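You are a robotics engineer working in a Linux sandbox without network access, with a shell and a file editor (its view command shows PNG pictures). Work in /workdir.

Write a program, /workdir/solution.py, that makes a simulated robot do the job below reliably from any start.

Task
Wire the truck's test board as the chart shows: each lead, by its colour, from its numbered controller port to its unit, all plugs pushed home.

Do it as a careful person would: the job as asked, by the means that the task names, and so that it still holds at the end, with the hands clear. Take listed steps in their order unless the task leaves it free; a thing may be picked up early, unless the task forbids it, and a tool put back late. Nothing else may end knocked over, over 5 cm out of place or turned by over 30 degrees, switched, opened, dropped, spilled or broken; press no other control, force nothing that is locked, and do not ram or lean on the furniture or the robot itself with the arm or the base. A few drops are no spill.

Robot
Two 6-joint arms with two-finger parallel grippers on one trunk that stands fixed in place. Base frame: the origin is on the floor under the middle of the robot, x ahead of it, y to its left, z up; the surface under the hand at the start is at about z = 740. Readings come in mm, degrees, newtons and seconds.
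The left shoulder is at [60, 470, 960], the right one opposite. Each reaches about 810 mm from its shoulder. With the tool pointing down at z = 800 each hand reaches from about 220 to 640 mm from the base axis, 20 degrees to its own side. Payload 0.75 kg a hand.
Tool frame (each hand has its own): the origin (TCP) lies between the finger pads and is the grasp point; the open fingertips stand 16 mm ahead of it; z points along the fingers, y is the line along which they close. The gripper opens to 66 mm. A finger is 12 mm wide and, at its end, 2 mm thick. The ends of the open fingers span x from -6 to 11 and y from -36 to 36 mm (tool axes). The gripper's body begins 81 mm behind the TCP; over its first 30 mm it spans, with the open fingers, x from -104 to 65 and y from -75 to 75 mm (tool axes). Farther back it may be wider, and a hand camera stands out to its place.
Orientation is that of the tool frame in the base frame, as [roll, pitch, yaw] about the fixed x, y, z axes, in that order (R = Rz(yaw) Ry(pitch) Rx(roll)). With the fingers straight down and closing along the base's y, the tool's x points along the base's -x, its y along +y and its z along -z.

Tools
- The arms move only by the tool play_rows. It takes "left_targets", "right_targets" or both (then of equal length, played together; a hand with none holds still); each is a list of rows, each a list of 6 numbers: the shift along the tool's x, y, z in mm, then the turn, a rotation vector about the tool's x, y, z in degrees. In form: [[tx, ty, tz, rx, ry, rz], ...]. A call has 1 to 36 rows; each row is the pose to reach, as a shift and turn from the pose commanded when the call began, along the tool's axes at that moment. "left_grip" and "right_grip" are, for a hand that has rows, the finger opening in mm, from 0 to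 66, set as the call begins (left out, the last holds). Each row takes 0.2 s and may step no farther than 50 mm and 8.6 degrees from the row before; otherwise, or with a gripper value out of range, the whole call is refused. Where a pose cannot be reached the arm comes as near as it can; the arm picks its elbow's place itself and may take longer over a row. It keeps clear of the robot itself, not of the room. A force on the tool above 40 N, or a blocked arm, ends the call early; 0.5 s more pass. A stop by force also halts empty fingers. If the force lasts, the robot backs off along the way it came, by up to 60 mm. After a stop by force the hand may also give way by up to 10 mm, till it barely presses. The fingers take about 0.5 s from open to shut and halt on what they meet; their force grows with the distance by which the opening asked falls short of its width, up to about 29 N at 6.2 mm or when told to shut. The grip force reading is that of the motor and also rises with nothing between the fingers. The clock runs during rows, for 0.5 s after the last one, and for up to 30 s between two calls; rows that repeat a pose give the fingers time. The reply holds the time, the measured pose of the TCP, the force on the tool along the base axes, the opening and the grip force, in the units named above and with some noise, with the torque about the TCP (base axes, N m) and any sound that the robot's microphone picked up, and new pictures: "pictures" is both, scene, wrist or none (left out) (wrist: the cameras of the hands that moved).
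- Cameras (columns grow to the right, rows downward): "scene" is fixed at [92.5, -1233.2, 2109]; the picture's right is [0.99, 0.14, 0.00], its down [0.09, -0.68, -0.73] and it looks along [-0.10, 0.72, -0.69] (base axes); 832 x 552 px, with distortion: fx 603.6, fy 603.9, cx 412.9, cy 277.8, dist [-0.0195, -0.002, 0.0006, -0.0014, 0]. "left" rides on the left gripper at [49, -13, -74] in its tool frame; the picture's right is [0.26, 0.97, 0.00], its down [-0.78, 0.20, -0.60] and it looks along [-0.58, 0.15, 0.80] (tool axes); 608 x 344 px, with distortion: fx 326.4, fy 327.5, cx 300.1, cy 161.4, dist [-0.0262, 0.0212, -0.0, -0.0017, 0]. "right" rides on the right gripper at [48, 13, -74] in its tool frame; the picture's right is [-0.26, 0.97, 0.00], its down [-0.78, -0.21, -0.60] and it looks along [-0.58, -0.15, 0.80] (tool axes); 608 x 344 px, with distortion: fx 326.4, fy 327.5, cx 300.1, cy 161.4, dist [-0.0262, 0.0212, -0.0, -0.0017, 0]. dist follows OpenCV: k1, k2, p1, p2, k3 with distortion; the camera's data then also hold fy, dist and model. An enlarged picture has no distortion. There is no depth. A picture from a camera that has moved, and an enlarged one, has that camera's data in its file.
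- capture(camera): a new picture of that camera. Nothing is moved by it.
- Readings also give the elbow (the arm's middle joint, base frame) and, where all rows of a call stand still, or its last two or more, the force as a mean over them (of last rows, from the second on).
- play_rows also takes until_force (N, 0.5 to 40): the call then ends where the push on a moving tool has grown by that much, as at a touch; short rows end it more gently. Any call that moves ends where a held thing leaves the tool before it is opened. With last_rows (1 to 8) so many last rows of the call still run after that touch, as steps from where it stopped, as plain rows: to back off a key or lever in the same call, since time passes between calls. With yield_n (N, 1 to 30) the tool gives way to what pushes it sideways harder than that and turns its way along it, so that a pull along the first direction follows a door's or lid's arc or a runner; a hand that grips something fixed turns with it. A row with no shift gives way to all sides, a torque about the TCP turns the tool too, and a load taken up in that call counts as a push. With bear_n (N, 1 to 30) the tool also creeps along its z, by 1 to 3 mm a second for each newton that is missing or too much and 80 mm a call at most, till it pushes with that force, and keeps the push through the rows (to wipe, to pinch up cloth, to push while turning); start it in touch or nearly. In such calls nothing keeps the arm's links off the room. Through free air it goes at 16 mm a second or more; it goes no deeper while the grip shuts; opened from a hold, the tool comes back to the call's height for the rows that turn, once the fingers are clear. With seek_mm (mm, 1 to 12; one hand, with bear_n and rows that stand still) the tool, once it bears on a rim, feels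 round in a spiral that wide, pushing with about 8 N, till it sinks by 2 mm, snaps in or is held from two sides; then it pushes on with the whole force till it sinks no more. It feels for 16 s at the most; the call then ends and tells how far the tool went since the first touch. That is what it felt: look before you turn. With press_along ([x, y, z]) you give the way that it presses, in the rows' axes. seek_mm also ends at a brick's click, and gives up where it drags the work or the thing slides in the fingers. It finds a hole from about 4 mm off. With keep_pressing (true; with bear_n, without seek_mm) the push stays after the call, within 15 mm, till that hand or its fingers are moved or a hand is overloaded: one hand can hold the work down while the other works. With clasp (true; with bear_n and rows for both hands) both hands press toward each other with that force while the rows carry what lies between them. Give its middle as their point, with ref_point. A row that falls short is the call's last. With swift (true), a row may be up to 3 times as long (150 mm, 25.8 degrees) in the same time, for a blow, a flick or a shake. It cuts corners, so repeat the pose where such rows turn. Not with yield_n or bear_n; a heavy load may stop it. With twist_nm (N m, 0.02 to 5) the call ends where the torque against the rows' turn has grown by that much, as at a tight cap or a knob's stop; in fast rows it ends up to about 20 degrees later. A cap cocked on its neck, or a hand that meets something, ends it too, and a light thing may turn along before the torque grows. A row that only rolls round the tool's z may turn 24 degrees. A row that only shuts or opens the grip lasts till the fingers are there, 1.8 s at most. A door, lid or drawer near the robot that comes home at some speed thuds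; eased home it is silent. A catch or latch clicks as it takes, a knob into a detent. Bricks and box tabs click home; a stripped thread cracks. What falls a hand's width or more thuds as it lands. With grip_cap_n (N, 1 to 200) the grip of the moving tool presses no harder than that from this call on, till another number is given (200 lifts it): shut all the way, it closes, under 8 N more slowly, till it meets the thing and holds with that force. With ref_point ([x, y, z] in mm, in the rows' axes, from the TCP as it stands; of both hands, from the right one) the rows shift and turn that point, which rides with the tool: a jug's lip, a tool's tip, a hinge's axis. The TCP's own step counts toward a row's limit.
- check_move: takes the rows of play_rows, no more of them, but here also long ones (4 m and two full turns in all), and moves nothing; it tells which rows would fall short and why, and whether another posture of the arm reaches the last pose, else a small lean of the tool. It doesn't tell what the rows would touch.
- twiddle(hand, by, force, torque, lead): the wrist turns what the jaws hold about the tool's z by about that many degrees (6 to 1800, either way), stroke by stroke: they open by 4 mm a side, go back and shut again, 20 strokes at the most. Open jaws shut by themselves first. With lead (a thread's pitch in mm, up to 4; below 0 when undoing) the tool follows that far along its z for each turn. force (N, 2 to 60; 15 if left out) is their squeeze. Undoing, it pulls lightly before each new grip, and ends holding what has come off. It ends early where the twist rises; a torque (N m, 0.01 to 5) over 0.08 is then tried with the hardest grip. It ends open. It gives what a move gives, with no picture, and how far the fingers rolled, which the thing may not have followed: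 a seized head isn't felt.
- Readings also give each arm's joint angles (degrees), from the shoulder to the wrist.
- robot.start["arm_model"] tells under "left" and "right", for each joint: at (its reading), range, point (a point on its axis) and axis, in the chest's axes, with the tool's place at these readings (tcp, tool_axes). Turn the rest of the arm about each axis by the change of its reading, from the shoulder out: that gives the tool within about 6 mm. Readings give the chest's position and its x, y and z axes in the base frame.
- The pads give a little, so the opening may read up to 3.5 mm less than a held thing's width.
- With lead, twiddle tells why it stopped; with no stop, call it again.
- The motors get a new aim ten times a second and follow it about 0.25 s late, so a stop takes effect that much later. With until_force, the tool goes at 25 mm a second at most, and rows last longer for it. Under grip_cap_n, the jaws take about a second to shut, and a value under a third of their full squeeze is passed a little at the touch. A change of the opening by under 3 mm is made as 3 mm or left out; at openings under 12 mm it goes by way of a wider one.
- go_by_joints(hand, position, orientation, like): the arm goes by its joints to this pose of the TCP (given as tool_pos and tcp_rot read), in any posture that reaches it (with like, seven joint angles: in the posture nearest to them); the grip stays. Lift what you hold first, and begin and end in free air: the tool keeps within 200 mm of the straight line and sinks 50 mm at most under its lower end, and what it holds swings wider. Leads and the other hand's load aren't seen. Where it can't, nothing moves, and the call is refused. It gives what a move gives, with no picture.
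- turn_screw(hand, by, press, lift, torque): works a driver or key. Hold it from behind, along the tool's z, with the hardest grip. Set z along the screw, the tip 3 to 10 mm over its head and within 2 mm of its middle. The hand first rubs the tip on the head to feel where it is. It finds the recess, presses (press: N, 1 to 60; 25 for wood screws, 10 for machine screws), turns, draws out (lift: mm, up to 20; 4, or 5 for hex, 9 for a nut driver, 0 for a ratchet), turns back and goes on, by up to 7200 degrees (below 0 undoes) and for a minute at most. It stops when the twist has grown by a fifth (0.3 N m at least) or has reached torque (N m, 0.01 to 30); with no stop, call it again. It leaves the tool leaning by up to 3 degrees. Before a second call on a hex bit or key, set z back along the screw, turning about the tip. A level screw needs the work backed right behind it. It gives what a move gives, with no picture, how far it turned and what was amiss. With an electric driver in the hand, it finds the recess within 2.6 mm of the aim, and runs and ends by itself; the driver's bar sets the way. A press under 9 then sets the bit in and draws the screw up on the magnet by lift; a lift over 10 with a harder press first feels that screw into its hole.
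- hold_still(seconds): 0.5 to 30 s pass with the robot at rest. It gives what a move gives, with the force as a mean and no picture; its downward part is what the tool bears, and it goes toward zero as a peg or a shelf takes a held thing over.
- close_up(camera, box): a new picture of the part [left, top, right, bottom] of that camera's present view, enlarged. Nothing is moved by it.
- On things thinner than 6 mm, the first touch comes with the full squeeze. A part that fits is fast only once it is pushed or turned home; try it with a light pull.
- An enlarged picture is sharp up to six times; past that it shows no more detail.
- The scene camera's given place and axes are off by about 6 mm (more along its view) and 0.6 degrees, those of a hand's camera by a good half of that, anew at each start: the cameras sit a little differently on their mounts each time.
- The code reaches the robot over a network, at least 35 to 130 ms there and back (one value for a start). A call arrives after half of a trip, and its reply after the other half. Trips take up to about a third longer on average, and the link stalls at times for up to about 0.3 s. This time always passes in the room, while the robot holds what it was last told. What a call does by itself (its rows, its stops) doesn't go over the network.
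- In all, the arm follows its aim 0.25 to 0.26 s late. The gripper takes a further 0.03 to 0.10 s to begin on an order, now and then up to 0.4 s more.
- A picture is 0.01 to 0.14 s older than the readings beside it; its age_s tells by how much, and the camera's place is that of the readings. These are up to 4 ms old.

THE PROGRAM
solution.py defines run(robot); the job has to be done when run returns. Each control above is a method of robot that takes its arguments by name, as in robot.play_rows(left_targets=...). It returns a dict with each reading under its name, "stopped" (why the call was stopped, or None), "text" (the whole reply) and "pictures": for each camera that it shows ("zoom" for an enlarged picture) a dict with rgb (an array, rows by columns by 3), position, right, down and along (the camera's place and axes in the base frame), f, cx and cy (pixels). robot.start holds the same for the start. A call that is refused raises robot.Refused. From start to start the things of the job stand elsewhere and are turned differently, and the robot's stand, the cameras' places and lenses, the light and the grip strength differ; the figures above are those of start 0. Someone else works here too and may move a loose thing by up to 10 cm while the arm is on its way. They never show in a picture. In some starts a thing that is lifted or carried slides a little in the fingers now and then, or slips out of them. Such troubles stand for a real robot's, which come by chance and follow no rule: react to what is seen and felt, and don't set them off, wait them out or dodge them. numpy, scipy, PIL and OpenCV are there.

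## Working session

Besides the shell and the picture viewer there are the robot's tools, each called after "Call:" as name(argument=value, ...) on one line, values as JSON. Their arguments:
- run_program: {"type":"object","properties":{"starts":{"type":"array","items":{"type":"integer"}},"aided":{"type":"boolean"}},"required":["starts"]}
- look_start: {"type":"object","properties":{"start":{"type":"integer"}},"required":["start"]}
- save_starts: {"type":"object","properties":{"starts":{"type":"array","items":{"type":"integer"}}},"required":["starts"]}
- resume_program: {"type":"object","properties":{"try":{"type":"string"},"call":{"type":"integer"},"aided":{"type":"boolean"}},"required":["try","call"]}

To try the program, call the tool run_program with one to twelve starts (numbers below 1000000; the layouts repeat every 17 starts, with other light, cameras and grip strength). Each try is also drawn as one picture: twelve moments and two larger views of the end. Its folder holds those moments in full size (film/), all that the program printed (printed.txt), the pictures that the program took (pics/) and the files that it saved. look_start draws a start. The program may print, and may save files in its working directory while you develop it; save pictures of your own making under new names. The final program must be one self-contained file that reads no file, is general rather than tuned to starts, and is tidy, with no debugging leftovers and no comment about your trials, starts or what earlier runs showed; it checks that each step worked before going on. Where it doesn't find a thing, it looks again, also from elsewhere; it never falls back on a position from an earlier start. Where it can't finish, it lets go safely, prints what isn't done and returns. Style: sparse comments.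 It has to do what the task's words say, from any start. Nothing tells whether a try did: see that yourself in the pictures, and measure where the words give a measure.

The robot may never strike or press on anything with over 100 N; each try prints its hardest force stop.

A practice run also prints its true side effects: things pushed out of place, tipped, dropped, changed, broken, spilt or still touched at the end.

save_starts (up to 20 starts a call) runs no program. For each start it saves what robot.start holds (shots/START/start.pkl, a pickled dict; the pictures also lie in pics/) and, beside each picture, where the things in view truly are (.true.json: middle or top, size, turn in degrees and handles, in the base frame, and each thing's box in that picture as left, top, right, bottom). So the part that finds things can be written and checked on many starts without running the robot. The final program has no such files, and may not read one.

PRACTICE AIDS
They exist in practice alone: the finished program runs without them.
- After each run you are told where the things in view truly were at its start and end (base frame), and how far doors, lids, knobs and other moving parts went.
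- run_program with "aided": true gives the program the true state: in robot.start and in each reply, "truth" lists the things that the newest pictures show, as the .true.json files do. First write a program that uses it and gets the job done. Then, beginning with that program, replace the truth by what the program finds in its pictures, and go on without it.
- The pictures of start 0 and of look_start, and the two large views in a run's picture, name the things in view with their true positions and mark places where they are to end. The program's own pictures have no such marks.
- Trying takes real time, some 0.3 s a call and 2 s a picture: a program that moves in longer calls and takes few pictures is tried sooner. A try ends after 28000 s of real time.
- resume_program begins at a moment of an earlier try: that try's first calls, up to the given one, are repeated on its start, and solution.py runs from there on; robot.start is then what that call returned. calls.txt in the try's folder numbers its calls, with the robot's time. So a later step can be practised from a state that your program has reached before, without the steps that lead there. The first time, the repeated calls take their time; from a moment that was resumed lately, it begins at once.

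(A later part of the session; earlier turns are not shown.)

View /workdir/v/a.png

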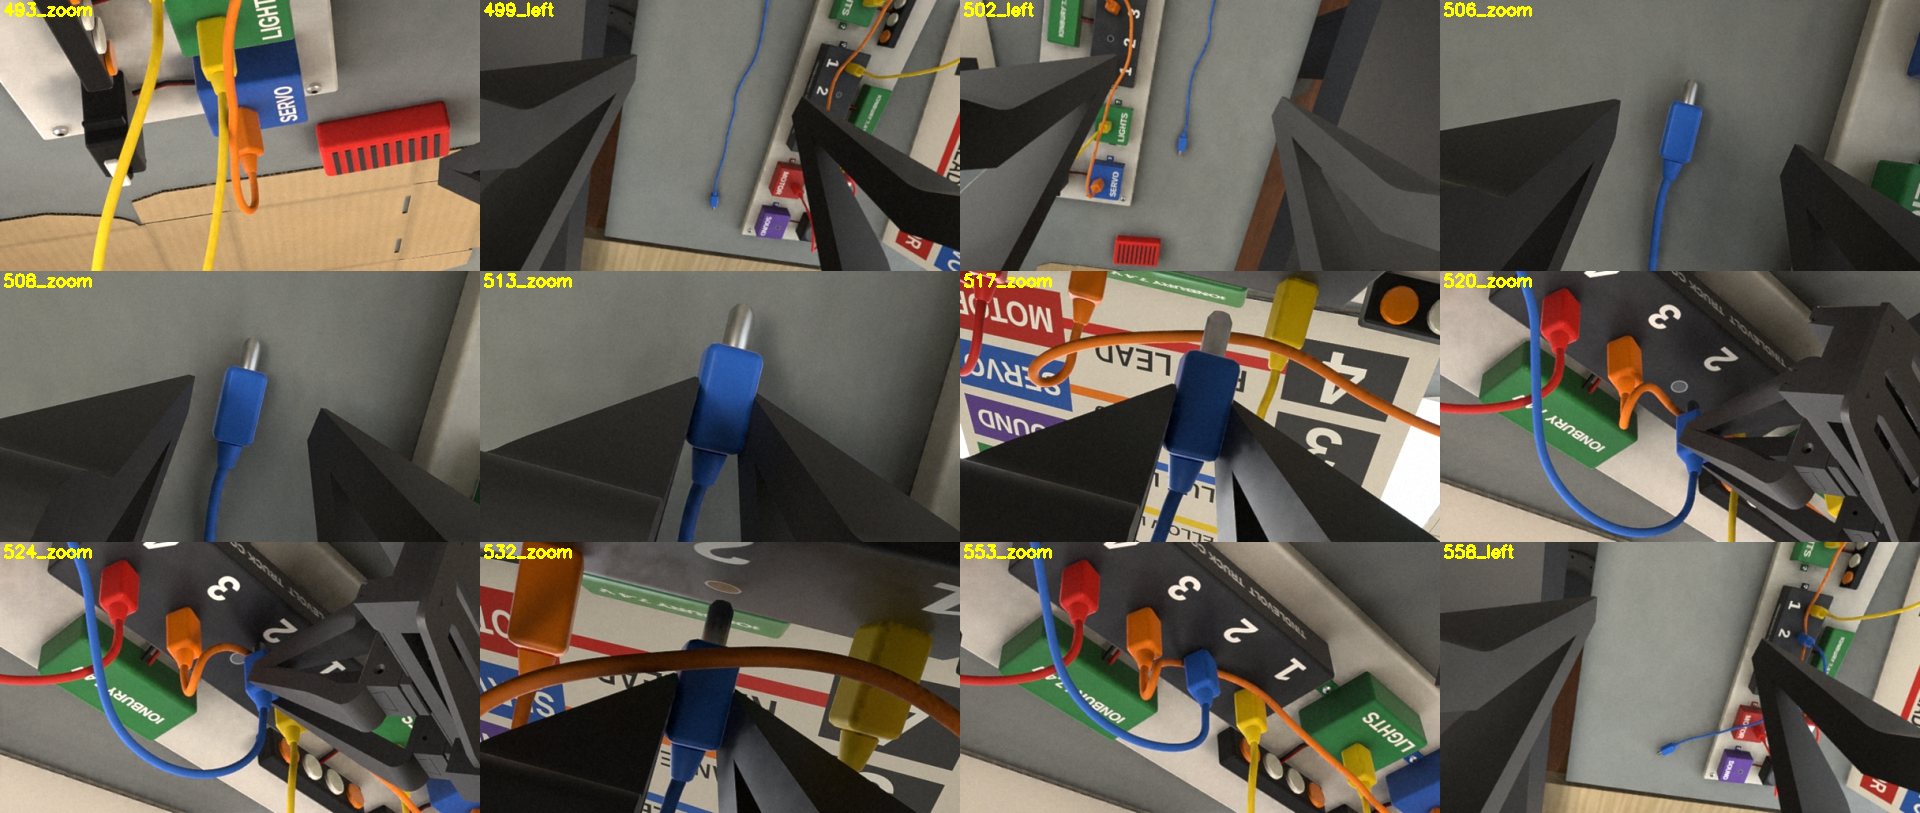

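```bash
cd /workdir && cat off.py; echo ----; cat t16.py; echo ----; cat t17.py; echo ----; cat e10.py; echo ---; cat e11.py; echo ---; cat e12.py; echo; cat dev.py dev2.py; sed -n 495,520p runs/052_start134/calls.txt
```

```text
import pickle,types,time,io,sys
src=open('sol.py').read()+'\n'+open('dev.py').read().replace("open('log.txt', 'w')","sys.stdout")+'\n'+open('dev2.py').read()
exec(src)
class R: pass
def setq(job,arm,q,gap=None):
    r=job.link.readings=dict(job.link.readings)
    read=q-arm.offsets; p=arm.forward(read)
    r[arm.name+'_joint angles']=np.insert(read,2,0).tolist(); r[arm.name+'_tool_pos']=p[:3,3].tolist()
    r[arm.name+'_tcp_rot']=[heading((p[2,2],p[2,1])),-np.degrees(np.arcsin(p[2,0])),heading(p[:2,0])]
    if gap is not None: r[arm.name+'_finger_gap']=gap
def offline(folder,n):
    start=int(folder.split('start')[1])%17
    r=R(); r.start=pickle.load(open(f'shots/{start}/start.pkl','rb')); r.Refused=Exception
    top,arms=pickle.load(open(f'runs/{folder}/states.pkl','rb'))[n]
    job=Job(r); job.__dict__.update(unplain(top,job))
    for a,d in zip(job.arms,arms):
        a.__dict__.update(d); setq(job,a,a.command+a.offsets+a.lags(a.command+a.offsets).mean(0))
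    return job
def loadviews(folder):
    return pickle.load(open(f'runs/{folder}/views.pkl','rb'))
def mkview(d):
    p=d['pose']
    v=View(dict(rgb=cv2.imdecode(d['rgb'],1),f=d['f'],cx=d['centre'][0],cy=d['centre'][1],position=p[:3,3],right=p[:3,0],down=p[:3,1],along=p[:3,2]))
    v.blockers=d['blockers']; v.tool=d['tool']; v.n=len(VIEWS); VIEWS.append(dict(pose=v.pose)); return v
----
from vw import *
V=load('047_start100')
grip=inv(V[0]['tool'])@max(V[0]['draw'],key=lambda x:x[4])[1]
ims=[]
for k in (1,3):
    v=mkview(V[k]); plug=v.tool@grip
    scale=v.f/v.depth(plug[:3,3])
    under=v.paint([place(plug,UNDER_BODY),place(plug,1.1*BODY)])==1
    im=np.ascontiguousarray(v.rgb[...,::-1])
    m=np.zeros_like(im)
    for c,col in (('red',(0,0,255)),('orange',(0,140,255)),('yellow',(0,255,255))):
        m[v.masks[c]]=col
        print(k,c,(under&v.masks[c]).sum()/scale**2,(under&opened(v.masks[c],1.8*scale)).sum()/scale**2, scale)
    cs,_=cv2.findContours(under.astype(np.uint8),cv2.RETR_LIST,cv2.CHAIN_APPROX_NONE)
    cv2.drawContours(im,cs,-1,(0,255,0),1); cv2.drawContours(m,cs,-1,(0,255,0),1)
    ims+=[label(im,str(k)),label(m,'')]
sheet(ims,2,608)
----
from vw import *
import re
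def stats(V,k,grip,colour,socket):
    v=mkview(V[k]); plug=v.tool@grip; scale=v.f/v.depth(plug[:3,3])
    leads=[v.masks[o] for o in LEAD_COLOURS if o not in (colour,socket)]
    z=v.paint([place(plug,p) for p in (UNDER_BODY,PIN,BODY)])[opened(np.any(leads,axis=0),1.8*scale)]
    return (np.bincount(z,minlength=4)/scale**2)[1:]
V=load('047_start100'); grip=inv(V[0]['tool'])@max(V[0]['draw'],key=lambda x:x[4])[1]
print('100 true',stats(V,1,grip,'blue',2))
for d in sorted(glob.glob('runs/048_start*')):
    V=load(d)
    for l in open(d+'/log.txt'):
        m=re.match(r'\[\d+ v(\d+)\] plan \S+ \w (\w+).*->(\w+);',l)
        if m: colour,socket=m[2],m[3]
        m=re.match(r'\[\d+ v(\d+)\] in_hand \[',l)
        if m: k=int(m[1]); grip=inv(V[k]['tool'])@max(V[k]['draw'],key=lambda x:x[4])[1]
        m=re.match(r'\[\d+ v(\d+)\] over_lead True',l)
        if m: print(d[14:],m[1],colour,socket,stats(V,int(m[1]),grip,colour,socket))
----
def _run(robot):
    job = Job(robot)
    print(job.calibrate())
    for a in job.arms: print(a.offsets, difference(a.given_mount, a.mount))
---
def _run(robot):
    S = pickle.load(open('/workdir/runs/045_start100/states.pkl', 'rb'))
    job = restore(robot, '045_start100', max(S))
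    job.link.n = 437
    job.wiring = {'yellow': (1, 'green'), 'blue': (2, 'purple'), 'orange': (3, 'blue'), 'red': (4, 'red')}
    job.seated = {s: Plug(c, upright(s, -12), 1) for c, ss in job.wiring.items() if c != 'blue' for s in ss}
    arm = job.arms[0]
    hovering = arm.pose
    grip = job.in_hand(arm, 'blue', held(28))
    first = job.over_lead(arm, 'blue', grip, 2)
    for a in job.arms:
        a.command = a.at_ease(); a.anchor()
    azimuth = round(heading(-(inv(job.board) @ arm.pose @ grip)[:3, 2]) / 12) * 12
    plug = Plug('blue', upright(2, azimuth), 1)
    rim = shifted(hovering, -2 * UP)
    job.sight_plug(arm, 'blue', grip, 2, (2.5, 2.5, 1))
    job.sweep(arm, rim)
    second = job.over_lead(arm, 'blue', grip, 2)
    job.sight_plug(arm, 'blue', grip, 2, (2.5, 2.5, 1))
    entered = job.enters(arm, rim)
    if entered:
        job.drive_home(arm, plug, grip, 2)
        job.let_go(arm, job.board @ plug.pose)
        job.seated[2] = plug
    print(azimuth, first, second, entered, job.seat_gap(job.other(arm), plug, 2))
    arm.view()
---
def _run(robot):
    import glob
    folder = sorted(glob.glob('/workdir/runs/050_start124'))[0].split('/')[-1]
    S = pickle.load(open(f'/workdir/runs/{folder}/states.pkl', 'rb'))
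    job = restore(robot, folder, max(S))
    job.link.n = 384
    job.wiring = {'yellow': (1, 'green'), 'blue': (2, 'purple'), 'orange': (3, 'blue'), 'red': (4, 'red')}
    job.seated = {s: Plug(c, upright(s, 12), 1) for c, ss in job.wiring.items() if c in ('blue', 'red') for s in ss}
    for a in job.arms:
        a.command = a.at_ease(); a.anchor()
    arm, socket = job.arms[1], 3
    azimuth = round(heading((inv(job.board) @ arm.pose)[:3, 2]) / 12) * 12
    plug = Plug('orange', upright(3, azimuth), 1)
    home = job.board @ plug.pose
    print(azimuth, arm.gap, job.withdraw(arm, shifted(home, 10 * UP)), arm.empty)
    job.let_go(arm, home)
    job.seated[socket] = plug
    gap = job.seat_gap(job.other(arm), plug, socket)
    job.park(job.other(arm))
    job.rise(arm)
    if gap is None or gap > HOME:
        print(gap, job.confirm(socket))
    print(job.wire())
    for a in job.arms: job.park(a)

import pickle, time, traceback, os
np.set_printoptions(precision=2, suppress=True, linewidth=170)
LOG = open('log.txt', 'w')
VIEWS = []
def log(*a):
    print(*a, file=LOG, flush=True)
_view = Arm.view
def view_(self, *a, **k):
    v = _view(self, *a, **k)
    v.n = len(VIEWS)
    VIEWS.append(dict(arm=self.name, rgb=v.rgb, f=v.f, centre=v.centre, pose=v.pose, tool=v.tool, blockers=v.blockers, q=self.q, offsets=self.offsets, mount=self.mount, gap=self.gap, truth=self.link.truth, call=self.link.n, board=BENCH[0].board, seated={k:tuple(p) for k,p in BENCH[0].seated.items()}))
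    return v
Arm.view = view_
BENCH = [None]
_fit = View.fit
def fit_(self, solids, where, sigma, step, *a, **k):
    f = _fit(self, solids, where, sigma, step, *a, **k)
    if solids[0].colour != 'moved': VIEWS[self.n].setdefault('draw', []).append(([tuple(s) for s in solids], VIEWS[self.n]['pose'] @ inv(self.pose) @ f.pose, step, f.support, f.count, f.x))
    return f
View.fit = fit_
STATES = {}
def plain(x):
    if isinstance(x, Arm): return ('ARM', x.name)
    if isinstance(x, tuple) and hasattr(x, '_fields'): return ('NT', type(x).__name__, [plain(y) for y in x])
    if isinstance(x, (list, tuple)): return type(x)(plain(y) for y in x)
    if isinstance(x, dict): return {k: plain(y) for k, y in x.items()}
    return x
def unplain(x, job):
    if isinstance(x, tuple) and x and isinstance(x[0], str) and x[0] == 'ARM': return job.arms[x[1] == 'right']
    if isinstance(x, tuple) and x and isinstance(x[0], str) and x[0] == 'NT': return globals()[x[1]](*[unplain(y, job) for y in x[2]])
    if isinstance(x, (list, tuple)): return type(x)(unplain(y, job) for y in x)
    if isinstance(x, dict): return {k: unplain(y, job) for k, y in x.items()}
    return x
def snapshot():
    b = BENCH[0]
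    return (plain({k: v for k, v in b.__dict__.items() if k not in ('link', 'arms')}), [dict(offsets=a.offsets, mount=a.mount, lag=a.lag.copy(), command=a.command, gains=a.gains) for a in b.arms])
def restore(robot, folder, n):
    robot.start['pictures'] = pickle.load(open(f"/workdir/shots/{int(folder.split('start')[1]) % 17}/start.pkl", 'rb'))['pictures']
    job = Job(robot)
    top, arms = pickle.load(open('/workdir/runs/' + folder + '/states.pkl', 'rb'))[n]
    job.__dict__.update(unplain(top, job)); job.link.n = n
    for a, d in zip(job.arms, arms): a.__dict__.update(d)
    return job
_call = Link.call
Link.n = 0; Link.truth = None
def call_(self, tool, **k):
    STATES[self.n] = snapshot()
    self.n += 1
    r = _call(self, tool, **k)
    if r.get('stopped') == 'refused': log('REFUSED', self.n, tool, r['text'])
    if r.get('truth'): self.truth = r['truth']
    if r.get('stopped'): log('STOPPED', self.n, r['stopped'])
    for l in r.get('text', '').split('\n'):
        if 'heard' in l: log('  call', self.n, l)
        if 'out of reach' in l: log('SHORT', self.n, l)
    return r
Link.call = call_
def spy(owner, name, show):
    f = owner[name] if isinstance(owner, dict) else getattr(owner, name)
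    def g(*a, **k):
        r = f(*a, **k)
        s = show(r, *a, **k)
        if s is not None: log(f'[{BENCH[0].link.n} v{len(VIEWS)-1}]', name, *s)
        return r
    if isinstance(owner, dict): owner[name] = g
    else: setattr(owner, name, g)
def fs(f): return ('none',) if f is None else (f.x, round(f.support, 2), f.count)
def ps(p): return f'{p.colour}({p.pose[0,3]:.0f},{p.pose[1,3]:.0f},{p.pose[2,3]:.0f} {heading(p.pose[:,0]):.0f} s{p.score:.2f})'
G = globals()
spy(G, 'fit_fingers', lambda r, *a: fs(r))
spy(G, 'find_board', lambda r, *a, **k: fs(r))
spy(G, 'find_plugs', lambda r, *a, **k: [ps(p) for p in r] or None)
spy(G, 'read_chart', lambda r, *a, **k: [r])
spy(Bench, 'adjust', lambda r, s, *a: [round(r, 2), s.board[:3, 3], round(heading(s.board[:, 0]), 1)])
spy(Bench, 'calibrate', lambda r, s: [r] + [x for a in s.arms for x in (a.offsets, difference(a.given_mount, a.mount))])
spy(Bench, 'face', lambda r, s, arm, *a, **k: None if r else ['FAILED', arm.name, *a])
spy(Bench, 'survey', lambda r, s, *w: [ps(p) for p in s.loose] + [s.crossings])
_init = Bench.__init__
def init_(self, robot):
    BENCH[0] = self; _init(self, robot)
Bench.__init__ = init_
def dump():
    for v in VIEWS: v['rgb'] = cv2.imencode('.png', v['rgb'], [cv2.IMWRITE_PNG_COMPRESSION, 1])[1]
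    pickle.dump(VIEWS, open('views.pkl', 'wb')); pickle.dump(STATES, open('states.pkl', 'wb'))
_adjust = Bench.adjust
def adjust_(self, sightings, fingers):
    pickle.dump(([(s.arm.name, s.read, s.camera, s.whiten) for s in sightings], {a.name: (f.x, f.covariance) for a, f in fingers.items()}), open('sight.pkl', 'wb'))
    return _adjust(self, sightings, fingers)
Bench.adjust = adjust_
def gs(g): return ['none'] if g is None else [g[:3, 3], 'slant', round(heading(g[::2, 0]), 1)]
def true_plug(s, colour, near):
    T = [t for t in (s.link.truth or []) if t['name'] == colour + ' plug']
    if not T: return ''
    t = min(T, key=lambda t: norm(np.array(t['centre']) - near)); return f"true {t['centre']} tilt {t['tilt']}"
def last(s):
    d = VIEWS[-1].get('draw', [])
    return ' '.join(f'{x[3]:.2f}/{x[4]}' for x in d[-5:])
def sspy(name, show):
    spy(Job, name, show); setattr(Job, name, staticmethod(getattr(Job, name)))
spy(Job, 'plan', lambda r, s: [f'{m.cost:.1f} {m.arm.name[0]} {ps(m.plug)} {m.style} ->{m.socket if m.spot is None else (m.spot[:2, 3].round(), round(heading(m.spot[:, 0])))};' for m in r[:1]] + [len(r)])
spy(Job, 'close_look', lambda r, s, a, p: [r and ps(r), last(s), true_plug(s, p.colour, p.pose[:3, 3])])
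spy(Job, 'in_hand', lambda r, s, a, c, e: gs(r) + ['gap', a.gap, last(s)])
spy(Job, 'take', lambda r, *a: [r is not None])
sspy('withdraw', lambda r, *a: [r])
spy(Job, 'carry', lambda r, s, a, p: [r, a.q.round(), a.gap])
spy(Job, 'watch', lambda r, s, a, *k: [r, s.other(a).q.round()])
spy(Job, 'sight_plug', lambda r, s, a, c, g, k, *h, **kw: ['none', last(s)] if r is None else ['d', (a.pose @ r - a.pose @ g)[:3, 3].round(1), round(difference(g, r)[4], 1), 'tip', (place(inv(s.board) @ a.pose @ r, (21, 0, 0)) - SOCKETS[k]).round(1), last(s), true_plug(s, c, a.pose[:3, 3])])
spy(Job, 'seat_gap', lambda r, s, a, p, k, *b: [r and round(r, 1), last(s), true_plug(s, p.colour, place(s.board, SOCKETS[k]))])
spy(Job, 'lay_down', lambda r, *a: [])
spy(Job, 'plug_in', lambda r, *a: [r is not None])
spy(Job, 'pinches', lambda r, *a: [r])
spy(Job, 'inspect', lambda r, s, k: [k, r])
spy(Job, 'regrasp', lambda r, s, a, *k: gs(r) + [a.name, a.gap, last(s)])
spy(Job, 'press_again', lambda r, s, *a: a)
sspy('over_lead', lambda r, *a: [r])
spy(Job, 'sweep', lambda r, s, a, p: [(a.pose - p)[:3, 3].round(1)])
sspy('touch_down', lambda r, a, p: [round(r, 1)])
sspy('enters', lambda r, a, p: [r, (a.pose - p)[:3, 3].round(1)])
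FORCE = [0]
sspy('push', lambda r, *a: [r, FORCE[0]])
def pr(r, a, p, f):
    FORCE[0] = f if f > 1 else FORCE[0]; return [f, 'err', (a.pose - p[-1])[:3, 3], 'F', r.get(a.name + '_mean force'), a.gap]
spy(Arm, 'press', pr)
spy(Arm, 'move', lambda r, a, p, *k, **kw: [r, a.name[0], p[:3, 3].round(), 'err', (a.pose - p)[:3, 3].round(1)])
spy(Arm, 'grip', lambda r, a, g: [g, a.gap, a.reading('grasp_force')])
_run = run
T0 = time.time()
def run(robot):
    try:
        _run(robot)
    except Exception:
        traceback.print_exc(file=LOG); print('crash')
    finally:
        dump(); LOG.flush()
        print(len(BENCH[0].seated), 'seated', f'{time.time() - T0:.0f}s cpu {time.process_time():.0f}s')
495 861.9 s play_rows
496 863.5 s play_rows
497 865.5 s play_rows
498 867.1 s play_rows
499 869.1 s play_rows
500 870.7 s play_rows
501 870.8 s close_up
502 875.5 s play_rows
503 876.3 s go_by_joints
504 878.1 s play_rows
505 884.9 s play_rows
506 885.0 s capture
507 890.2 s play_rows
508 891.0 s go_by_joints
509 895.0 s play_rows
510 897.0 s play_rows
511 897.1 s close_up
512 898.7 s play_rows
513 898.8 s close_up
514 900.4 s play_rows
515 902.0 s play_rows
516 903.6 s play_rows
517 905.1 s play_rows
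518 905.1 s close_up
519 906.9 s play_rows
520 913.5 s play_rows
```

```bash
cd /workdir && cat p4.py
```

```text
# ---------------------------------------------------------------- finding things in a picture

Plug = namedtuple('Plug', 'colour pose score')


def fit_fingers(pairs, mount):
    """The camera's shift and turn on its mount, from pairs of views that differ in the grip."""
    change = np.mean([norm(wide.tone - narrow.tone, axis=2) for wide, narrow in pairs], axis=0)
    view = copy.copy(pairs[0][0])
    view.pose, view.blockers, view.silhouette = np.eye(4), [], True
    view.tone = 3 * np.log(change[..., None] + 1)
    view.masks = {'moved': opened(change > 1.5 * np.percentile(change, 20) + .4, 5)}
    gaps = np.mean([(wide.gap, narrow.gap) for wide, narrow in pairs], axis=0)
    tips = [Solid(finger(side, gap, FINGER[:2, 0]), 'moved') for side in (1, -1) for gap in gaps]
    fits = [view.fit(tips, lambda x: inv(mount @ nudge(x + (0, 0, z, 0, 0, 0))),
                     (3, 3, 6, .4, .4, .4), 1.5, (12, 7, 4, 3), search=24)
            for z in (-10, -3, 3, 10)]
    best = max(fits, key=lambda fit: fit.count)
    return best._replace(x=difference(mount, inv(best.pose)))


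def fit_board(view, guess, spread, free, search=21):
    return view.fit(BOARD, view.about_camera(guess), np.array([3, 3, 4, .6, .6, .6]) * spread, 3,
                    (12, 7, 5, 3, 3), search=search, rings=[SOCKETS[socket] for socket in free])


def board_guesses(view, level):
    """Poses of the board that would explain two or more coloured patches as its units."""
    patches = []
    for colour in UNITS:
        patches.append([None])
        for centre, stats in view.blobs(opened(view.masks[colour], view.f / 50), 150)[:5]:
            spot = view.on_level(centre, level + 26)
            if spot is not None and 700 < stats[4] * (view.depth(spot) / view.f) ** 2 < 6000:
                patches[-1].append((centre, spot))
    guesses = []
    for choice in itertools.product(*patches):
        pairs = [((-36, y, 26), *patch) for y, patch in zip(UNITS.values(), choice) if patch]
        if len(pairs) < 2:
            continue
        model, pixels, spots = map(np.array, zip(*pairs))
        yaw = wrap(heading(spots[0] - spots[-1]) - 90)
        if abs(yaw) > 45 or abs(norm(spots[0] - spots[-1]) / norm(model[0] - model[-1]) - 1) > .3:
            continue
        rough = flat(*(spots.mean(0) - turn((0, 0, yaw)) @ model.mean(0)), yaw)

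        def where(x):
            return view.about_camera(rough @ flat(x[0], x[1], 0, x[2]))(x[3:])

        def misses(x):
            return (view.pixel(place(where(x), model)) - pixels).ravel() / 3

        x, _ = estimate(misses, (200, 200, 30, 8, 8, 8, 3, 3, 3), outlier=100)
        cost = np.sum(misses(x) ** 2) + np.sum((x[6:] / 3) ** 2) - 10 * len(pairs)
        guesses.append((cost, where(x)))
    return [pose for _, pose in sorted(guesses, key=lambda guess: guess[0])[:4]]


def find_board(view, level, guess=None, free=SOCKETS):
    def good(fit):
        return fit.support > .5 and fit.count > 50

    if guess is not None:
        fit = fit_board(view, guess, 2, free)
        if good(fit):
            return fit
    fits = [fit_board(view, pose, 4, free) for pose in board_guesses(view, level)]
    return max(filter(good, fits), key=lambda fit: fit.count, default=None)


def lead_mask(view, colour, hidden):
    """Pixels of a lead's colour outside some shapes. Dark wood has the hue of orange."""
    mask = view.masks[colour] & (view.paint(hidden + view.blockers) == 0)
    return mask & view.bright if colour == 'orange' else mask


def plug_score(view, colour, pose):
    """How well a plug and the start of its cable at this pose match the colour in a picture."""
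    middle, half = view.pixel(pose[:3, 3]), 45 * view.f / view.depth(pose[:3, 3])
    low, high = np.maximum([middle - half, middle + half], 0).astype(int)
    mask = view.masks[colour][low[1]:high[1], low[0]:high[0]]
    if mask.size == 0:
        return 0

    def share(*shapes, without=0):
        canvas = np.zeros(mask.shape, np.uint8)
        for points in shapes:
            corners = (view.pixel(place(pose, points)) - low) * 8
            cv2.fillConvexPoly(canvas, cv2.convexHull(corners.astype(np.int32)), 1, shift=3)
        canvas &= np.uint8(1) - without
        return canvas, (mask & (canvas > 0)).sum() / max(canvas.sum(), 1)

    body, filled = share(BODY, BOOT)
    _, spilt = share(block((-22, -12, -6), (24, 12, 6)), without=body)
    _, cable = share(block((-32, -7, -4), (-21, 7, 2)), without=body)
    return filled - 2 * spilt + min(cable, .15) - .15


def resting_spot(view, pixel, board):
    """Where a plug that shows at a pixel would lie, on the table or on the board, or None."""
    top, foot = (view.on_level(pixel, board[2, 3] + height) for height in (44, 6))
    if foot is None:
        return None
    ray = place(inv(board), np.linspace(top, foot, 39))
    spot = ray[np.r_[box_distance(ray[:-1], SUPPORTS) < 5.5, True].argmax()]
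    return place(board, spot) if spot[0] < 130 else None


def cramped(spot, board):
    """Whether a plug at this spot may lie on the board or lean on it."""
    return box_distance(place(inv(board), [spot]), SUPPORTS)[0] < 22


def fit_plug(view, colour, rough, spread, step, reaches, search=0):
    """A plug's pose. The spread is its doubt along the base's axes and about its own."""
    def where(x):
        return shifted(rough @ frame(rotation=turn(x[3:])), x[:3])

    return view.fit(plug_shape(colour), where, spread, step, reaches, search)


def find_plugs(view, colour, board, hidden):
    """The loose plugs of a colour, leaving out the pixels of some shapes."""
    mask = lead_mask(view, colour, hidden)
    width = cv2.distanceTransform(mask.astype(np.uint8), cv2.DIST_L2, 5)
    rows, columns = np.nonzero((width == cv2.dilate(width, np.ones((11, 11)))) & (width > 2.5))
    plugs, taken = [], []
    for row, column in sorted(zip(rows, columns), key=lambda at: -width[at])[:60]:
        spot = resting_spot(view, np.array([column, row]), board)
        if spot is None or any(norm(spot - other) < 12 for other in taken):
            continue
        scale = view.f / view.depth(spot)
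        if not 4.2 < width[row, column] / scale < 11.5:
            continue
        taken.append(spot)
        perched, leaning = spot[2] > board[2, 3] + 7, cramped(spot, board)
        rough = max((flat(*spot, yaw) @ nudge((0, 0, 0, 0, pitch, 0)) @ frame((along, 0, 0))
                     for yaw in range(0, 360, 15) for along in (-3, 2, 7)
                     for pitch in ((0, 25, 50, -25) if leaning else (0,))),
                    key=lambda pose: plug_score(view, colour, pose))
        spread = (6, 6, 2 + 3 * perched, 15, 12, 12) if leaning else (5, 5, 1, .1, .1, 12)
        reaches = (max(3, 4 * scale), max(3, 2 * scale), 2)
        pose = fit_plug(view, colour, rough, spread, 1.5, reaches).pose
        score = plug_score(view, colour, pose)
        if score > .5 and view.inside(view.pixel(place(pose, BODY)), 2).all():
            plugs.append(Plug(colour, pose, score - .15 * perched))
    return plugs


def cable_mask(view, colour, hidden, depth):
    """Pixels of a lead's colour, without the patches that are too wide for a lead at some depth."""
    return lead_mask(view, colour, hidden) & ~opened(view.masks[colour], 18 * view.f / depth)


def cable_points(view, colour, level, hidden):
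    """Places on a level surface that show a lead's colour."""
    mask = cable_mask(view, colour, hidden, view.eye[2] - level)
    pixels = np.argwhere(mask[::2, ::2])[:, ::-1] * 2
    spots = [view.on_level(pixel, level + 2) for pixel in pixels]
    return np.reshape([spot for spot in spots if spot is not None], (-1, 3))


def find_crossings(view, hidden):
    """Pairs of colours (upper, lower) where one lead cuts the picture of another in two."""
    free = view.paint(hidden + view.blockers) == 0
    pieces = {}
    for colour in LEAD_COLOURS:
        mask = opened(view.masks[colour] & free, 3)
        _, labels, stats, _ = cv2.connectedComponentsWithStats(mask.astype(np.uint8))
        pieces[colour] = labels * (stats[:, 4] > 150)[labels]
    crossings = []
    for upper, lower in itertools.permutations(LEAD_COLOURS, 2):
        for label in np.unique(pieces[upper])[1:]:
            near = cv2.dilate((pieces[upper] == label).astype(np.uint8), np.ones((11, 11))) > 0
            if np.count_nonzero(np.unique(pieces[lower][near])) > 1:
                crossings.append((upper, lower))
    return crossings


def read_chart(view, board):
    """{lead colour: (port, unit colour)} from the chart's rows, or None where it isn't plain."""
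    across, up = np.meshgrid(np.arange(350., -350, -1), np.arange(380., -80, -1))
    pixels = view.pixel(place(board, np.dstack([170 + .4 * up, across, up])))
    seen = view.inside(pixels) & (view.sample(view.paint(view.blockers), pixels) == 0)
    masks = {colour: (view.sample(view.masks[colour], pixels) > .5) & seen for colour in HUES}
    solid = {colour: opened(~opened(~masks[colour], 27), 19) for colour in UNITS}
    choices = [[(colour, centre, stats) for centre, stats in view.blobs(solid[colour], 700)[:3]]
               for colour in UNITS]
    for tiles in itertools.product(*choices):
        tiles = sorted(tiles, key=lambda tile: tile[1][1])
        steps = np.diff([centre for _, centre, _ in tiles], axis=0)
        if np.abs(steps - steps.mean(0)).max() > 18 or not 25 < steps[:, 1].mean() < 80:
            continue
        wiring = {}
        for port, (unit, (_, row), stats) in enumerate(tiles, 1):
            half, left = steps[:, 1].mean() * .42, stats[0]
            band = np.s_[int(row - half):int(row + half), max(0, left - 45):max(0, left - 5)]
            lengths = {colour: masks[colour][band].any(0).sum() for colour in LEAD_COLOURS}
            lead = max(lengths, key=lengths.get)
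            if lengths[lead] > 25 and sum(lengths.values()) < 1.4 * lengths[lead]:
                wiring[lead] = (port, unit)
        if len(wiring) == len(LEAD_COLOURS):
            return wiring
    return None
```

```bash
cd /workdir && cat p2.py | sed -n 1,110p; cat runs/052_start134/pics/532_zoom.json; grep -n "UNDER_BODY\|^PIN\|^BODY\|^BOOT\|^FINGER\|def held" -A3 p1.py | head -80
```

```text
# ---------------------------------------------------------------- pictures

Fit = namedtuple('Fit', 'x pose covariance support count')


class View:
    """An undistorted picture with the pose of its camera."""

    def __init__(self, picture, pose, gains):
        self.rgb, self.pose = cv2.convertScaleAbs(picture['rgb'] * gains), pose
        self.f, self.centre = picture['f'], np.array([picture['cx'], picture['cy']])
        if np.any(picture.get('dist', 0)):
            ideal = np.array([[self.f, 0, picture['cx']], [0, self.f, picture['cy']], [0, 0, 1]])
            lens = ideal.copy()
            lens[1, 1] = picture['fy']
            self.rgb = cv2.undistort(self.rgb, lens, np.array(picture['dist']), None, ideal)
        soft = cv2.GaussianBlur(self.rgb.astype(np.float32), (0, 0), .8)
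        self.tone = np.sqrt(soft + 4)
        hue, strength, light = cv2.split(cv2.cvtColor(soft / 255, cv2.COLOR_RGB2HSV))
        ridge = cv2.morphologyEx(strength, cv2.MORPH_TOPHAT, np.ones((17, 17)))
        thin = (ridge > .2) & (strength > .38) & (light > .55)  # blur pales what is thin
        strength = np.where(light > .1, strength, 0)
        self.masks = {name: ((hue - low) % 360 < high - low) & (thin | (strength > least))
                      for name, (low, high, least) in HUES.items()}
        self.bright = light > .33
        self.masks['dark'] = (light < .5) & ((strength < .4) | (light < .15))
        self.size = np.array(hue.shape[::-1])
        self.blockers, self.silhouette = [], False
        self.veil = np.zeros(hue.shape, bool)  # pixels of things that may hide what is looked for

    @property
    def eye(self):
        return self.pose[:3, 3]

    def displace(self, motion):
        self.pose = motion @ self.pose
        self.blockers = [place(motion, points) for points in self.blockers]

    def depth(self, points):
        return (points - self.eye) @ self.pose[:3, 2]

    def pixel(self, points):
        local = (points - self.eye) @ self.pose[:3, :3]
        return local[..., :2] / np.maximum(local[..., 2:], 1) * self.f + self.centre

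    def on_level(self, pixel, z):
        """Where the ray through a pixel meets a level plane, or None."""
        ray = self.pose[:3, :3] @ np.r_[(pixel - self.centre) / self.f, 1]
        return self.eye + ray * (z - self.eye[2]) / ray[2] if ray[2] < -.15 else None

    def inside(self, pixels, margin=0):
        return np.all((pixels >= margin) & (pixels <= self.size - 1 - margin), axis=-1)

    @staticmethod
    def sample(image, pixels):
        grid = pixels.reshape(-1, pixels.shape[-2], 2).astype(np.float32)
        values = cv2.remap(image.astype(np.float32), grid, None, cv2.INTER_LINEAR,
                           borderMode=cv2.BORDER_REPLICATE)
        return values.reshape(pixels.shape[:-1] + image.shape[2:])

    def paint(self, shapes):
        """Numbers each pixel by the last of these convex shapes that covers it."""
        canvas = np.zeros(self.size[::-1], np.uint8)
        for number, points in enumerate(shapes, 1):
            if self.depth(points).min() > 5:
                hull = cv2.convexHull((self.pixel(points) * 8).round().astype(np.int32))
                cv2.fillConvexPoly(canvas, hull, number, shift=3)
        return canvas

    def outline(self, solids, pose, step):
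        """Points on the solids' visible silhouettes, with their outward normals and colours."""
        solids = sorted(solids, key=lambda s: -norm(place(pose, s.points.mean(0)) - self.eye))
        shapes = [place(pose, s.points) for s in solids]
        canvas = np.where(self.veil, 255, self.paint(shapes + self.blockers))
        points, normals, colours = [], [], []
        for number, (solid, shape) in enumerate(zip(solids, shapes), 1):
            if self.depth(shape).min() <= 5:
                continue
            pixels = self.pixel(shape)
            hull = cv2.convexHull(pixels.astype(np.float32), returnPoints=False).ravel()
            for a, b in zip(hull, np.roll(hull, -1)):
                edge = pixels[b] - pixels[a]
                count = int(norm(shape[b] - shape[a]) / step + .5)
                if count == 0 or norm(edge) < 2:
                    continue
                normal = np.array([edge[1], -edge[0]]) / norm(edge)
                part = (np.arange(count)[:, None] + .5) / count
                line = solid.points[a] + part * (solid.points[b] - solid.points[a])
                at = self.pixel(place(pose, line))
                line, at = line[self.inside(at, 5)], at[self.inside(at, 5)]
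                within, beyond = ((at + d * normal).round().astype(int) for d in (-1.5, 2.5))
                seen = ((canvas[within[:, 1], within[:, 0]] == number)
                        & (canvas[beyond[:, 1], beyond[:, 0]] < (1 if self.silhouette else number)))
                points += list(line[seen])
                normals += [normal] * seen.sum()
                colours += [solid.colour] * seen.sum()
        return np.reshape(points, (-1, 3)), np.reshape(normals, (-1, 2)), colours

    def edge_strength(self, pixels, normals, colours):
        """How much each of the pixels (a row for each normal) looks like the rim of its colour."""
        across = normals[:, None]
        step = self.sample(self.tone, pixels + across) - self.sample(self.tone, pixels - across)
        strength = np.minimum(norm(step, axis=-1), 6 + norm(step, axis=-1) / 10)
        for colour in set(colours):
            rows = np.array([c == colour for c in colours])
            mask, at, out = self.masks[colour], pixels[rows], 2.5 * across[rows]
            spill = self.sample(mask, at + out) * (1 if self.silhouette else .5)
            strength[rows] *= self.sample(mask, at - out) * (1 - spill)
        return strength * self.inside(pixels, 3) * (1 - self.sample(self.veil, pixels + 2 * across))

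{"position": [390.2, 144.3, 803.4], "right": [0.0581, 0.9689, -0.2407], "down": [-0.1905, 0.2474, 0.95], "along": [0.9799, -0.0093, 0.199], "f": 582.6, "cx": 268.1, "cy": 291.0, "age_s": 0.035}135:BODY = block((-11, -5.85, -5.85), (11, 5.85, 5.85), 1.1)
136:BOOT = lathe((-11, 4.1), (-19, 2.7))
137:PIN = lathe((11, 1.5), (21, 1.5))
138:UNDER_BODY = block((11, -10, -6), (21, 10, 6))
139-LEAD_LENGTH = 375
140-
141-
--
146:def held(slant, lean=0, swivel=0, point=(0, 0, 0)):
147-    """Pose in the tool frame of a plug taken at a point, the fingers slanted toward its pin."""
148-    axes = turn((0, -slant, 0)) @ turn((180 + lean, 0, 0)) @ turn((0, 0, swivel))
149-    return frame((5, 0, 13) - axes @ point, axes)
--
159:FINGER = np.array([(16, -.7, 9.2, 0, 1.8), (-22.4, -14.15, 17, 3.65, 18.4), (-54, -25, 33, 6, 24)])
160-PALM = block((-32, -60, -130), (45, 60, -54))
161-
162-
```

```bash
cd /workdir && cat p3.py
```

```text
# ---------------------------------------------------------------- the arms

UPPER_ARM, FOREARM, HAND, ELBOW_BEND = 305.85, 300., 199.7, 11.23
LIMITS = np.array([(-175, 175), (-104, 70), (2, 178), (-175, 175), (10, 126), (-175, 175)], float)
TOOL_AXES = np.array([[0., 0., 1.], [0., 1., 0.], [-1., 0., 0.]])
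STIFFNESS = np.array([2, 3.7, 5, 2, 2.5, .4])  # N m per degree
MID_GREY = 127


class Link:
    """The robot, with its latest readings."""

    def __init__(self, robot):
        self.robot, self.readings = robot, robot.start

    def call(self, tool, **arguments):
        try:
            reply = getattr(self.robot, tool)(**arguments)
        except self.robot.Refused as refusal:
            return {'stopped': 'refused', 'text': str(refusal)}
        if 'left_tool_pos' in reply:
            self.readings = reply
        return reply


class Arm:
    """One arm. Joint angles q are true ones: the motors' readings plus calibrated offsets."""

    def __init__(self, link, name):
        self.link, self.name, self.side = link, name, 1 if name == 'left' else -1
        self.shoulder = np.array([60., 470. * self.side, 960.])
        axes = np.column_stack([(.2562 * self.side, .9666, 0), (-.7758, .2057 * self.side, -.5965),
                                (-.5766, .1528 * self.side, .8026)])
        eye = (48.65, -13 * self.side, -73.3 + .6 * self.side)
        self.given_mount = frame(eye, turn(turn_of(axes)))
        self.mount, self.offsets, self.gains = self.given_mount, np.zeros(6), None
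        self.lag = np.array([[.15, 0, .7, .22, .15, .18], [-.16, -.35, -.03, -.12, -.25, -.18]])
        self.command = self.q

    def chain(self, q):
        """Elbow, wrist and tool pose."""
        base = turn((0, 0, -self.side * q[0]))
        elbow = self.shoulder + base @ turn((0, q[1] + ELBOW_BEND, 0))[:, 2] * UPPER_ARM
        forearm = base @ turn((0, q[1] + q[2] - 90, 0))
        wrist = elbow + forearm[:, 0] * FOREARM
        axes = (forearm @ turn((-self.side * q[3], 0, 0)) @ turn((0, q[4], 0))
                @ turn((-self.side * q[5], 0, 0)) @ TOOL_AXES)
        return elbow, wrist, frame(wrist + axes[:, 2] * HAND, axes)

    def forward(self, q):
        return self.chain(q)[2]

    def inverse(self, pose):
        wrist = pose[:3, 3] - pose[:3, 2] * HAND - self.shoulder
        span = np.clip(norm(wrist), 50, UPPER_ARM + FOREARM - .1)

        def corner(a, b, opposite):
            return np.degrees(np.arccos((a * a + b * b - opposite ** 2) / (2 * a * b)))

        lift = heading((wrist[2], norm(wrist[:2]))) - corner(UPPER_ARM, span, FOREARM)
        bend = 180 - corner(UPPER_ARM, FOREARM, span)
        forearm = turn((0, 0, heading(wrist))) @ turn((0, lift + bend - 90, 0))
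        m = forearm.T @ pose[:3, :3] @ TOOL_AXES.T
        return np.array([-self.side * heading(wrist), lift - ELBOW_BEND, bend + ELBOW_BEND,
                         -self.side * heading((-m[2, 0], m[1, 0])),
                         heading((m[0, 0], norm(m[1:, 0]))),
                         -self.side * heading((m[0, 2], m[0, 1]))])

    def strain(self, q):
        """A cost that grows toward the joints' limits and toward a stretched arm."""
        read = q - self.offsets
        room = np.minimum(read - LIMITS[:, 0], LIMITS[:, 1] - read)
        room[2] = min(room[2], (q[2] - ELBOW_BEND - 18) / 2)
        if room.min() < 1.5:
            return np.inf
        return 3 * np.sum(np.maximum(0, 1 - room / 16) ** 2) + 6 * (room.min() < 4)

    def spheres(self, q, gap):
        """Rows of x, y, z and radius that cover the arm; those of the fingers have no radius."""
        elbow, wrist, pose = self.chain(q)
        tips = np.vstack([finger(side, gap, (16, 9, 2, -6, -14, -22, -32, -43, -54, -68))
                          for side in (1, -1)])
        body = np.array([(55, -13 * self.side, -81, 16), (-90, 0, -112, 33), (-50, 0, -135, 22),
                         *((0, y, -95, 25) for y in range(-60, 61, 20)),
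                         *((0, 0, z, 35) for z in (-130, -165, -200))], float)
        links = np.vstack([np.linspace(wrist, elbow, 7)[1:],
                           np.linspace(elbow, self.shoulder, 6)[1:]])
        return np.vstack([np.c_[place(pose, tips), np.zeros(len(tips))],
                          np.c_[place(pose, body[:, :3]), body[:, 3]],
                          np.c_[links, np.full(len(links), 38)]])

    def lags(self, q):
        """Where each joint comes to rest beyond its command, after moving down or up its range."""
        reach = norm((place(self.forward(q), (0, 0, -150)) - self.shoulder)[:2]) / 1000
        return self.lag + np.outer((5.7, 1.3), np.eye(6)[1]) * reach

    def at_ease(self):
        """The command under which the arm stays where it is without pressing."""
        return self.q - self.offsets - self.lags(self.q).mean(0)

    def reading(self, name):
        return self.link.readings[f'{self.name}_{name}']

    @property
    def q(self):
        roll, pitch, yaw = self.reading('tcp_rot')
        axes = turn((0, 0, yaw)) @ turn((0, pitch, 0)) @ turn((roll, 0, 0))
        fine = self.inverse(frame(self.reading('tool_pos'), axes))
        rough = np.delete(self.reading('joint angles'), 2)
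        return (fine if np.abs(fine - rough).max() < .5 else rough) + self.offsets

    @property
    def pose(self):
        return self.forward(self.q)

    @property
    def gap(self):
        return self.reading('finger_gap')

    @property
    def holding(self):
        """Whether the fingers stand as they do on a plug's body."""
        return 8.5 < self.gap < 13.5

    @property
    def empty(self):
        """Whether the fingers have shut on nothing."""
        return self.gap < 1.5

    def fingers(self):
        return [place(self.pose, finger(side, self.gap)) for side in (1, -1)]

    def view(self, target=None, zoom=1):
        """A picture from the hand's camera; with a zoom, of the part around a target."""
        if zoom > 1:
            whole = self.link.robot.start['pictures'][self.name]
            size = np.array(whole['rgb'].shape[1::-1])
            local = place(inv(self.pose @ self.mount), target)
            middle = local[:2] / local[2] * whole['f'] + (whole['cx'], whole['cy'])
            corner = np.clip(middle - size / zoom / 2, 0, size - size / zoom)
            box = np.r_[corner, corner + size / zoom].tolist()
            picture = self.link.call('close_up', camera=self.name, box=box)['pictures']['zoom']
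        else:
            picture = self.link.call('capture', camera=self.name)['pictures'][self.name]
        if self.gains is None:  # the first look is at the bench, which is mostly grey
            self.gains = MID_GREY / np.percentile(picture['rgb'] + .5, 60, axis=(0, 1))
        view = View(picture, self.pose @ self.mount, self.gains)
        view.tool, view.gap, view.blockers = self.pose, self.gap, self.fingers()
        return view

    def aimed(self, target, azimuth, tilt, distance):
        """Joint angles at which the camera looks at a target."""
        axes = pointing(azimuth, tilt)
        return self.inverse(frame(target - axes @ place(self.mount, (0, 0, distance)), axes))

    def line(self, start, pose):
        """Joint angles along a straight line of the tool, or None where it can't be followed."""
        first = self.forward(start)
        step = difference(first, pose)
        count = 1 + int(max(norm(step[:3]) / 8, norm(step[3:]) / 3))
        path = np.array([start] + [self.inverse(first @ nudge(step * (i + 1) / count))
                                   for i in range(count)])
        jumps = np.abs(np.diff(path, axis=0)).max() > 30
        return None if jumps or self.strain(path[-1]) == np.inf else path

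    def swing(self, start, end, rise=0):
        """A path on which the wrist turns evenly while the tool keeps near a straight line."""
        a, b = self.forward(start)[:3, 3], self.forward(end)[:3, 3]
        path = np.linspace(start, end, 17)
        for q, t in zip(path[1:-1], np.linspace(0, 1, 17)[1:-1]):
            goal = a + (b - a) * t + UP * rise * min(1, 1.5 * np.sin(np.pi * t))
            q[:3] += estimate(lambda x: self.forward(q + np.r_[x, 0, 0, 0])[:3, 3] - goal,
                              [.5] * 3, rounds=2, outlier=1e4)[0]
        return path

    def play(self, commands, grip=None):
        """Plays commanded joint angles as rows. Gives the last reply."""
        for first in range(0, len(commands), 36):
            origin = self.forward(self.command)
            batch = commands[first:first + 36]
            rows = [difference(origin, self.forward(c)).tolist() for c in batch]
            grips = {} if grip is None else {f'{self.name}_grip': grip}
            reply = self.link.call('play_rows', **{f'{self.name}_targets': rows}, **grips)
            self.command = batch[-1]
            if self.fell_short(reply):
                self.command = self.at_ease()
                self.anchor()
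                break
        return reply

    @staticmethod
    def fell_short(reply):
        return bool(reply['stopped']) or 'out of reach' in reply['text']

    def follow(self, path, grip=None, pace=22, learn=True):
        """Follows a path of joint angles, leading each joint by its lag. True if it arrived."""
        poses = [self.forward(q) for q in path]
        steps = np.array([difference(a, b) for a, b in zip(poses, poses[1:])])
        rows = np.max([norm(steps[:, :3], axis=1) / pace, norm(steps[:, 3:], axis=1) / 5,
                       np.abs(np.diff(path, axis=0)).max(1) / 7], axis=0)
        effort = np.r_[0, np.cumsum(rows + 1e-6)]
        marks = np.linspace(0, effort[-1], int(effort[-1]) + 2)
        marks = np.insert(marks, -1, marks[-1] - marks[1] / 4)
        path = np.column_stack([np.interp(marks, effort, joint) for joint in np.transpose(path)])
        lag, commands = path[0] - self.offsets - self.command, []
        moving = np.ptp(path, axis=0) > (.04, .04, .04, .2, .2, .4)
        for before, q in zip(path, path[1:]):
            wanted = np.where(q > before, *self.lags(q)[::-1])
            turning = moving & (np.abs(q - before) > .002)
            lag = np.where(turning, np.clip(wanted, lag - 1.4, lag + 1.4), lag)
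            commands.append(q - self.offsets - lag)
        reply = self.play(commands + commands[-1:], grip)
        error = self.q - path[-1]
        if learn and not self.fell_short(reply):
            for joint in np.flatnonzero((lag == wanted) & (np.abs(error) < 1)):
                rising = int(path[-1, joint] > path[-2, joint])
                self.lag[rising, joint] += error[joint] * (.5 if joint < 3 else .2)
        return not reply['stopped'] and np.abs(error).max() < 5

    def move(self, pose, grip=None, pace=22, learn=True):
        path = self.line(self.q, pose)
        return path is not None and self.follow(path, grip, pace, learn)

    def lift(self, height, pace=8):
        goal = shifted(self.pose, height * UP)
        for _ in range(2):
            if self.pose[2, 3] < goal[2, 3] - 3:
                self.move(goal, pace=pace)

    def grip(self, gap):
        """Sets the opening; once more if a stop has halted the fingers."""
        for _ in range(2):
            if not self.play([self.command] * 4, gap)['stopped']:
                break

    def press(self, poses, force):
        """Goes through some poses with a downward push, led by each joint's give under it."""
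        q, height = self.q, self.pose[2, 3]
        lever = np.array([self.forward(q + d)[2, 3] - height for d in np.eye(6)]) / np.radians(1000)
        lag = np.where(lever < 0, *self.lags(q)[::-1])
        lag = np.where(np.abs(lever) > .03, lag, q - self.offsets - self.command)
        give = lever * force / STIFFNESS
        commands = [self.inverse(pose) - self.offsets - lag - give for pose in poses]
        commands = np.clip(commands, LIMITS[:, 0] + .3, LIMITS[:, 1] - .3)
        onset = np.linspace(self.command, commands[0], 4)[1:-1]
        return self.play([*onset, *commands, commands[-1], commands[-1]])

    def relax(self):
        self.play(np.linspace(self.command, self.at_ease(), 4)[1:])

    def anchor(self):
        """Commands the present place outright, so that later rows start from a known pose."""
        command = self.at_ease()
        pose = self.forward(command)
        angles = [heading((pose[2, 2], pose[2, 1])), -np.degrees(np.arcsin(pose[2, 0])),
                  heading(pose[:2, 0])]
        reply = self.link.call('go_by_joints', hand=self.name, position=pose[:3, 3].tolist(),
                               orientation=[float(a) for a in angles],
                               like=np.insert(command, 2, 0).tolist())
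        if reply['stopped'] != 'refused':
            self.command = command
```

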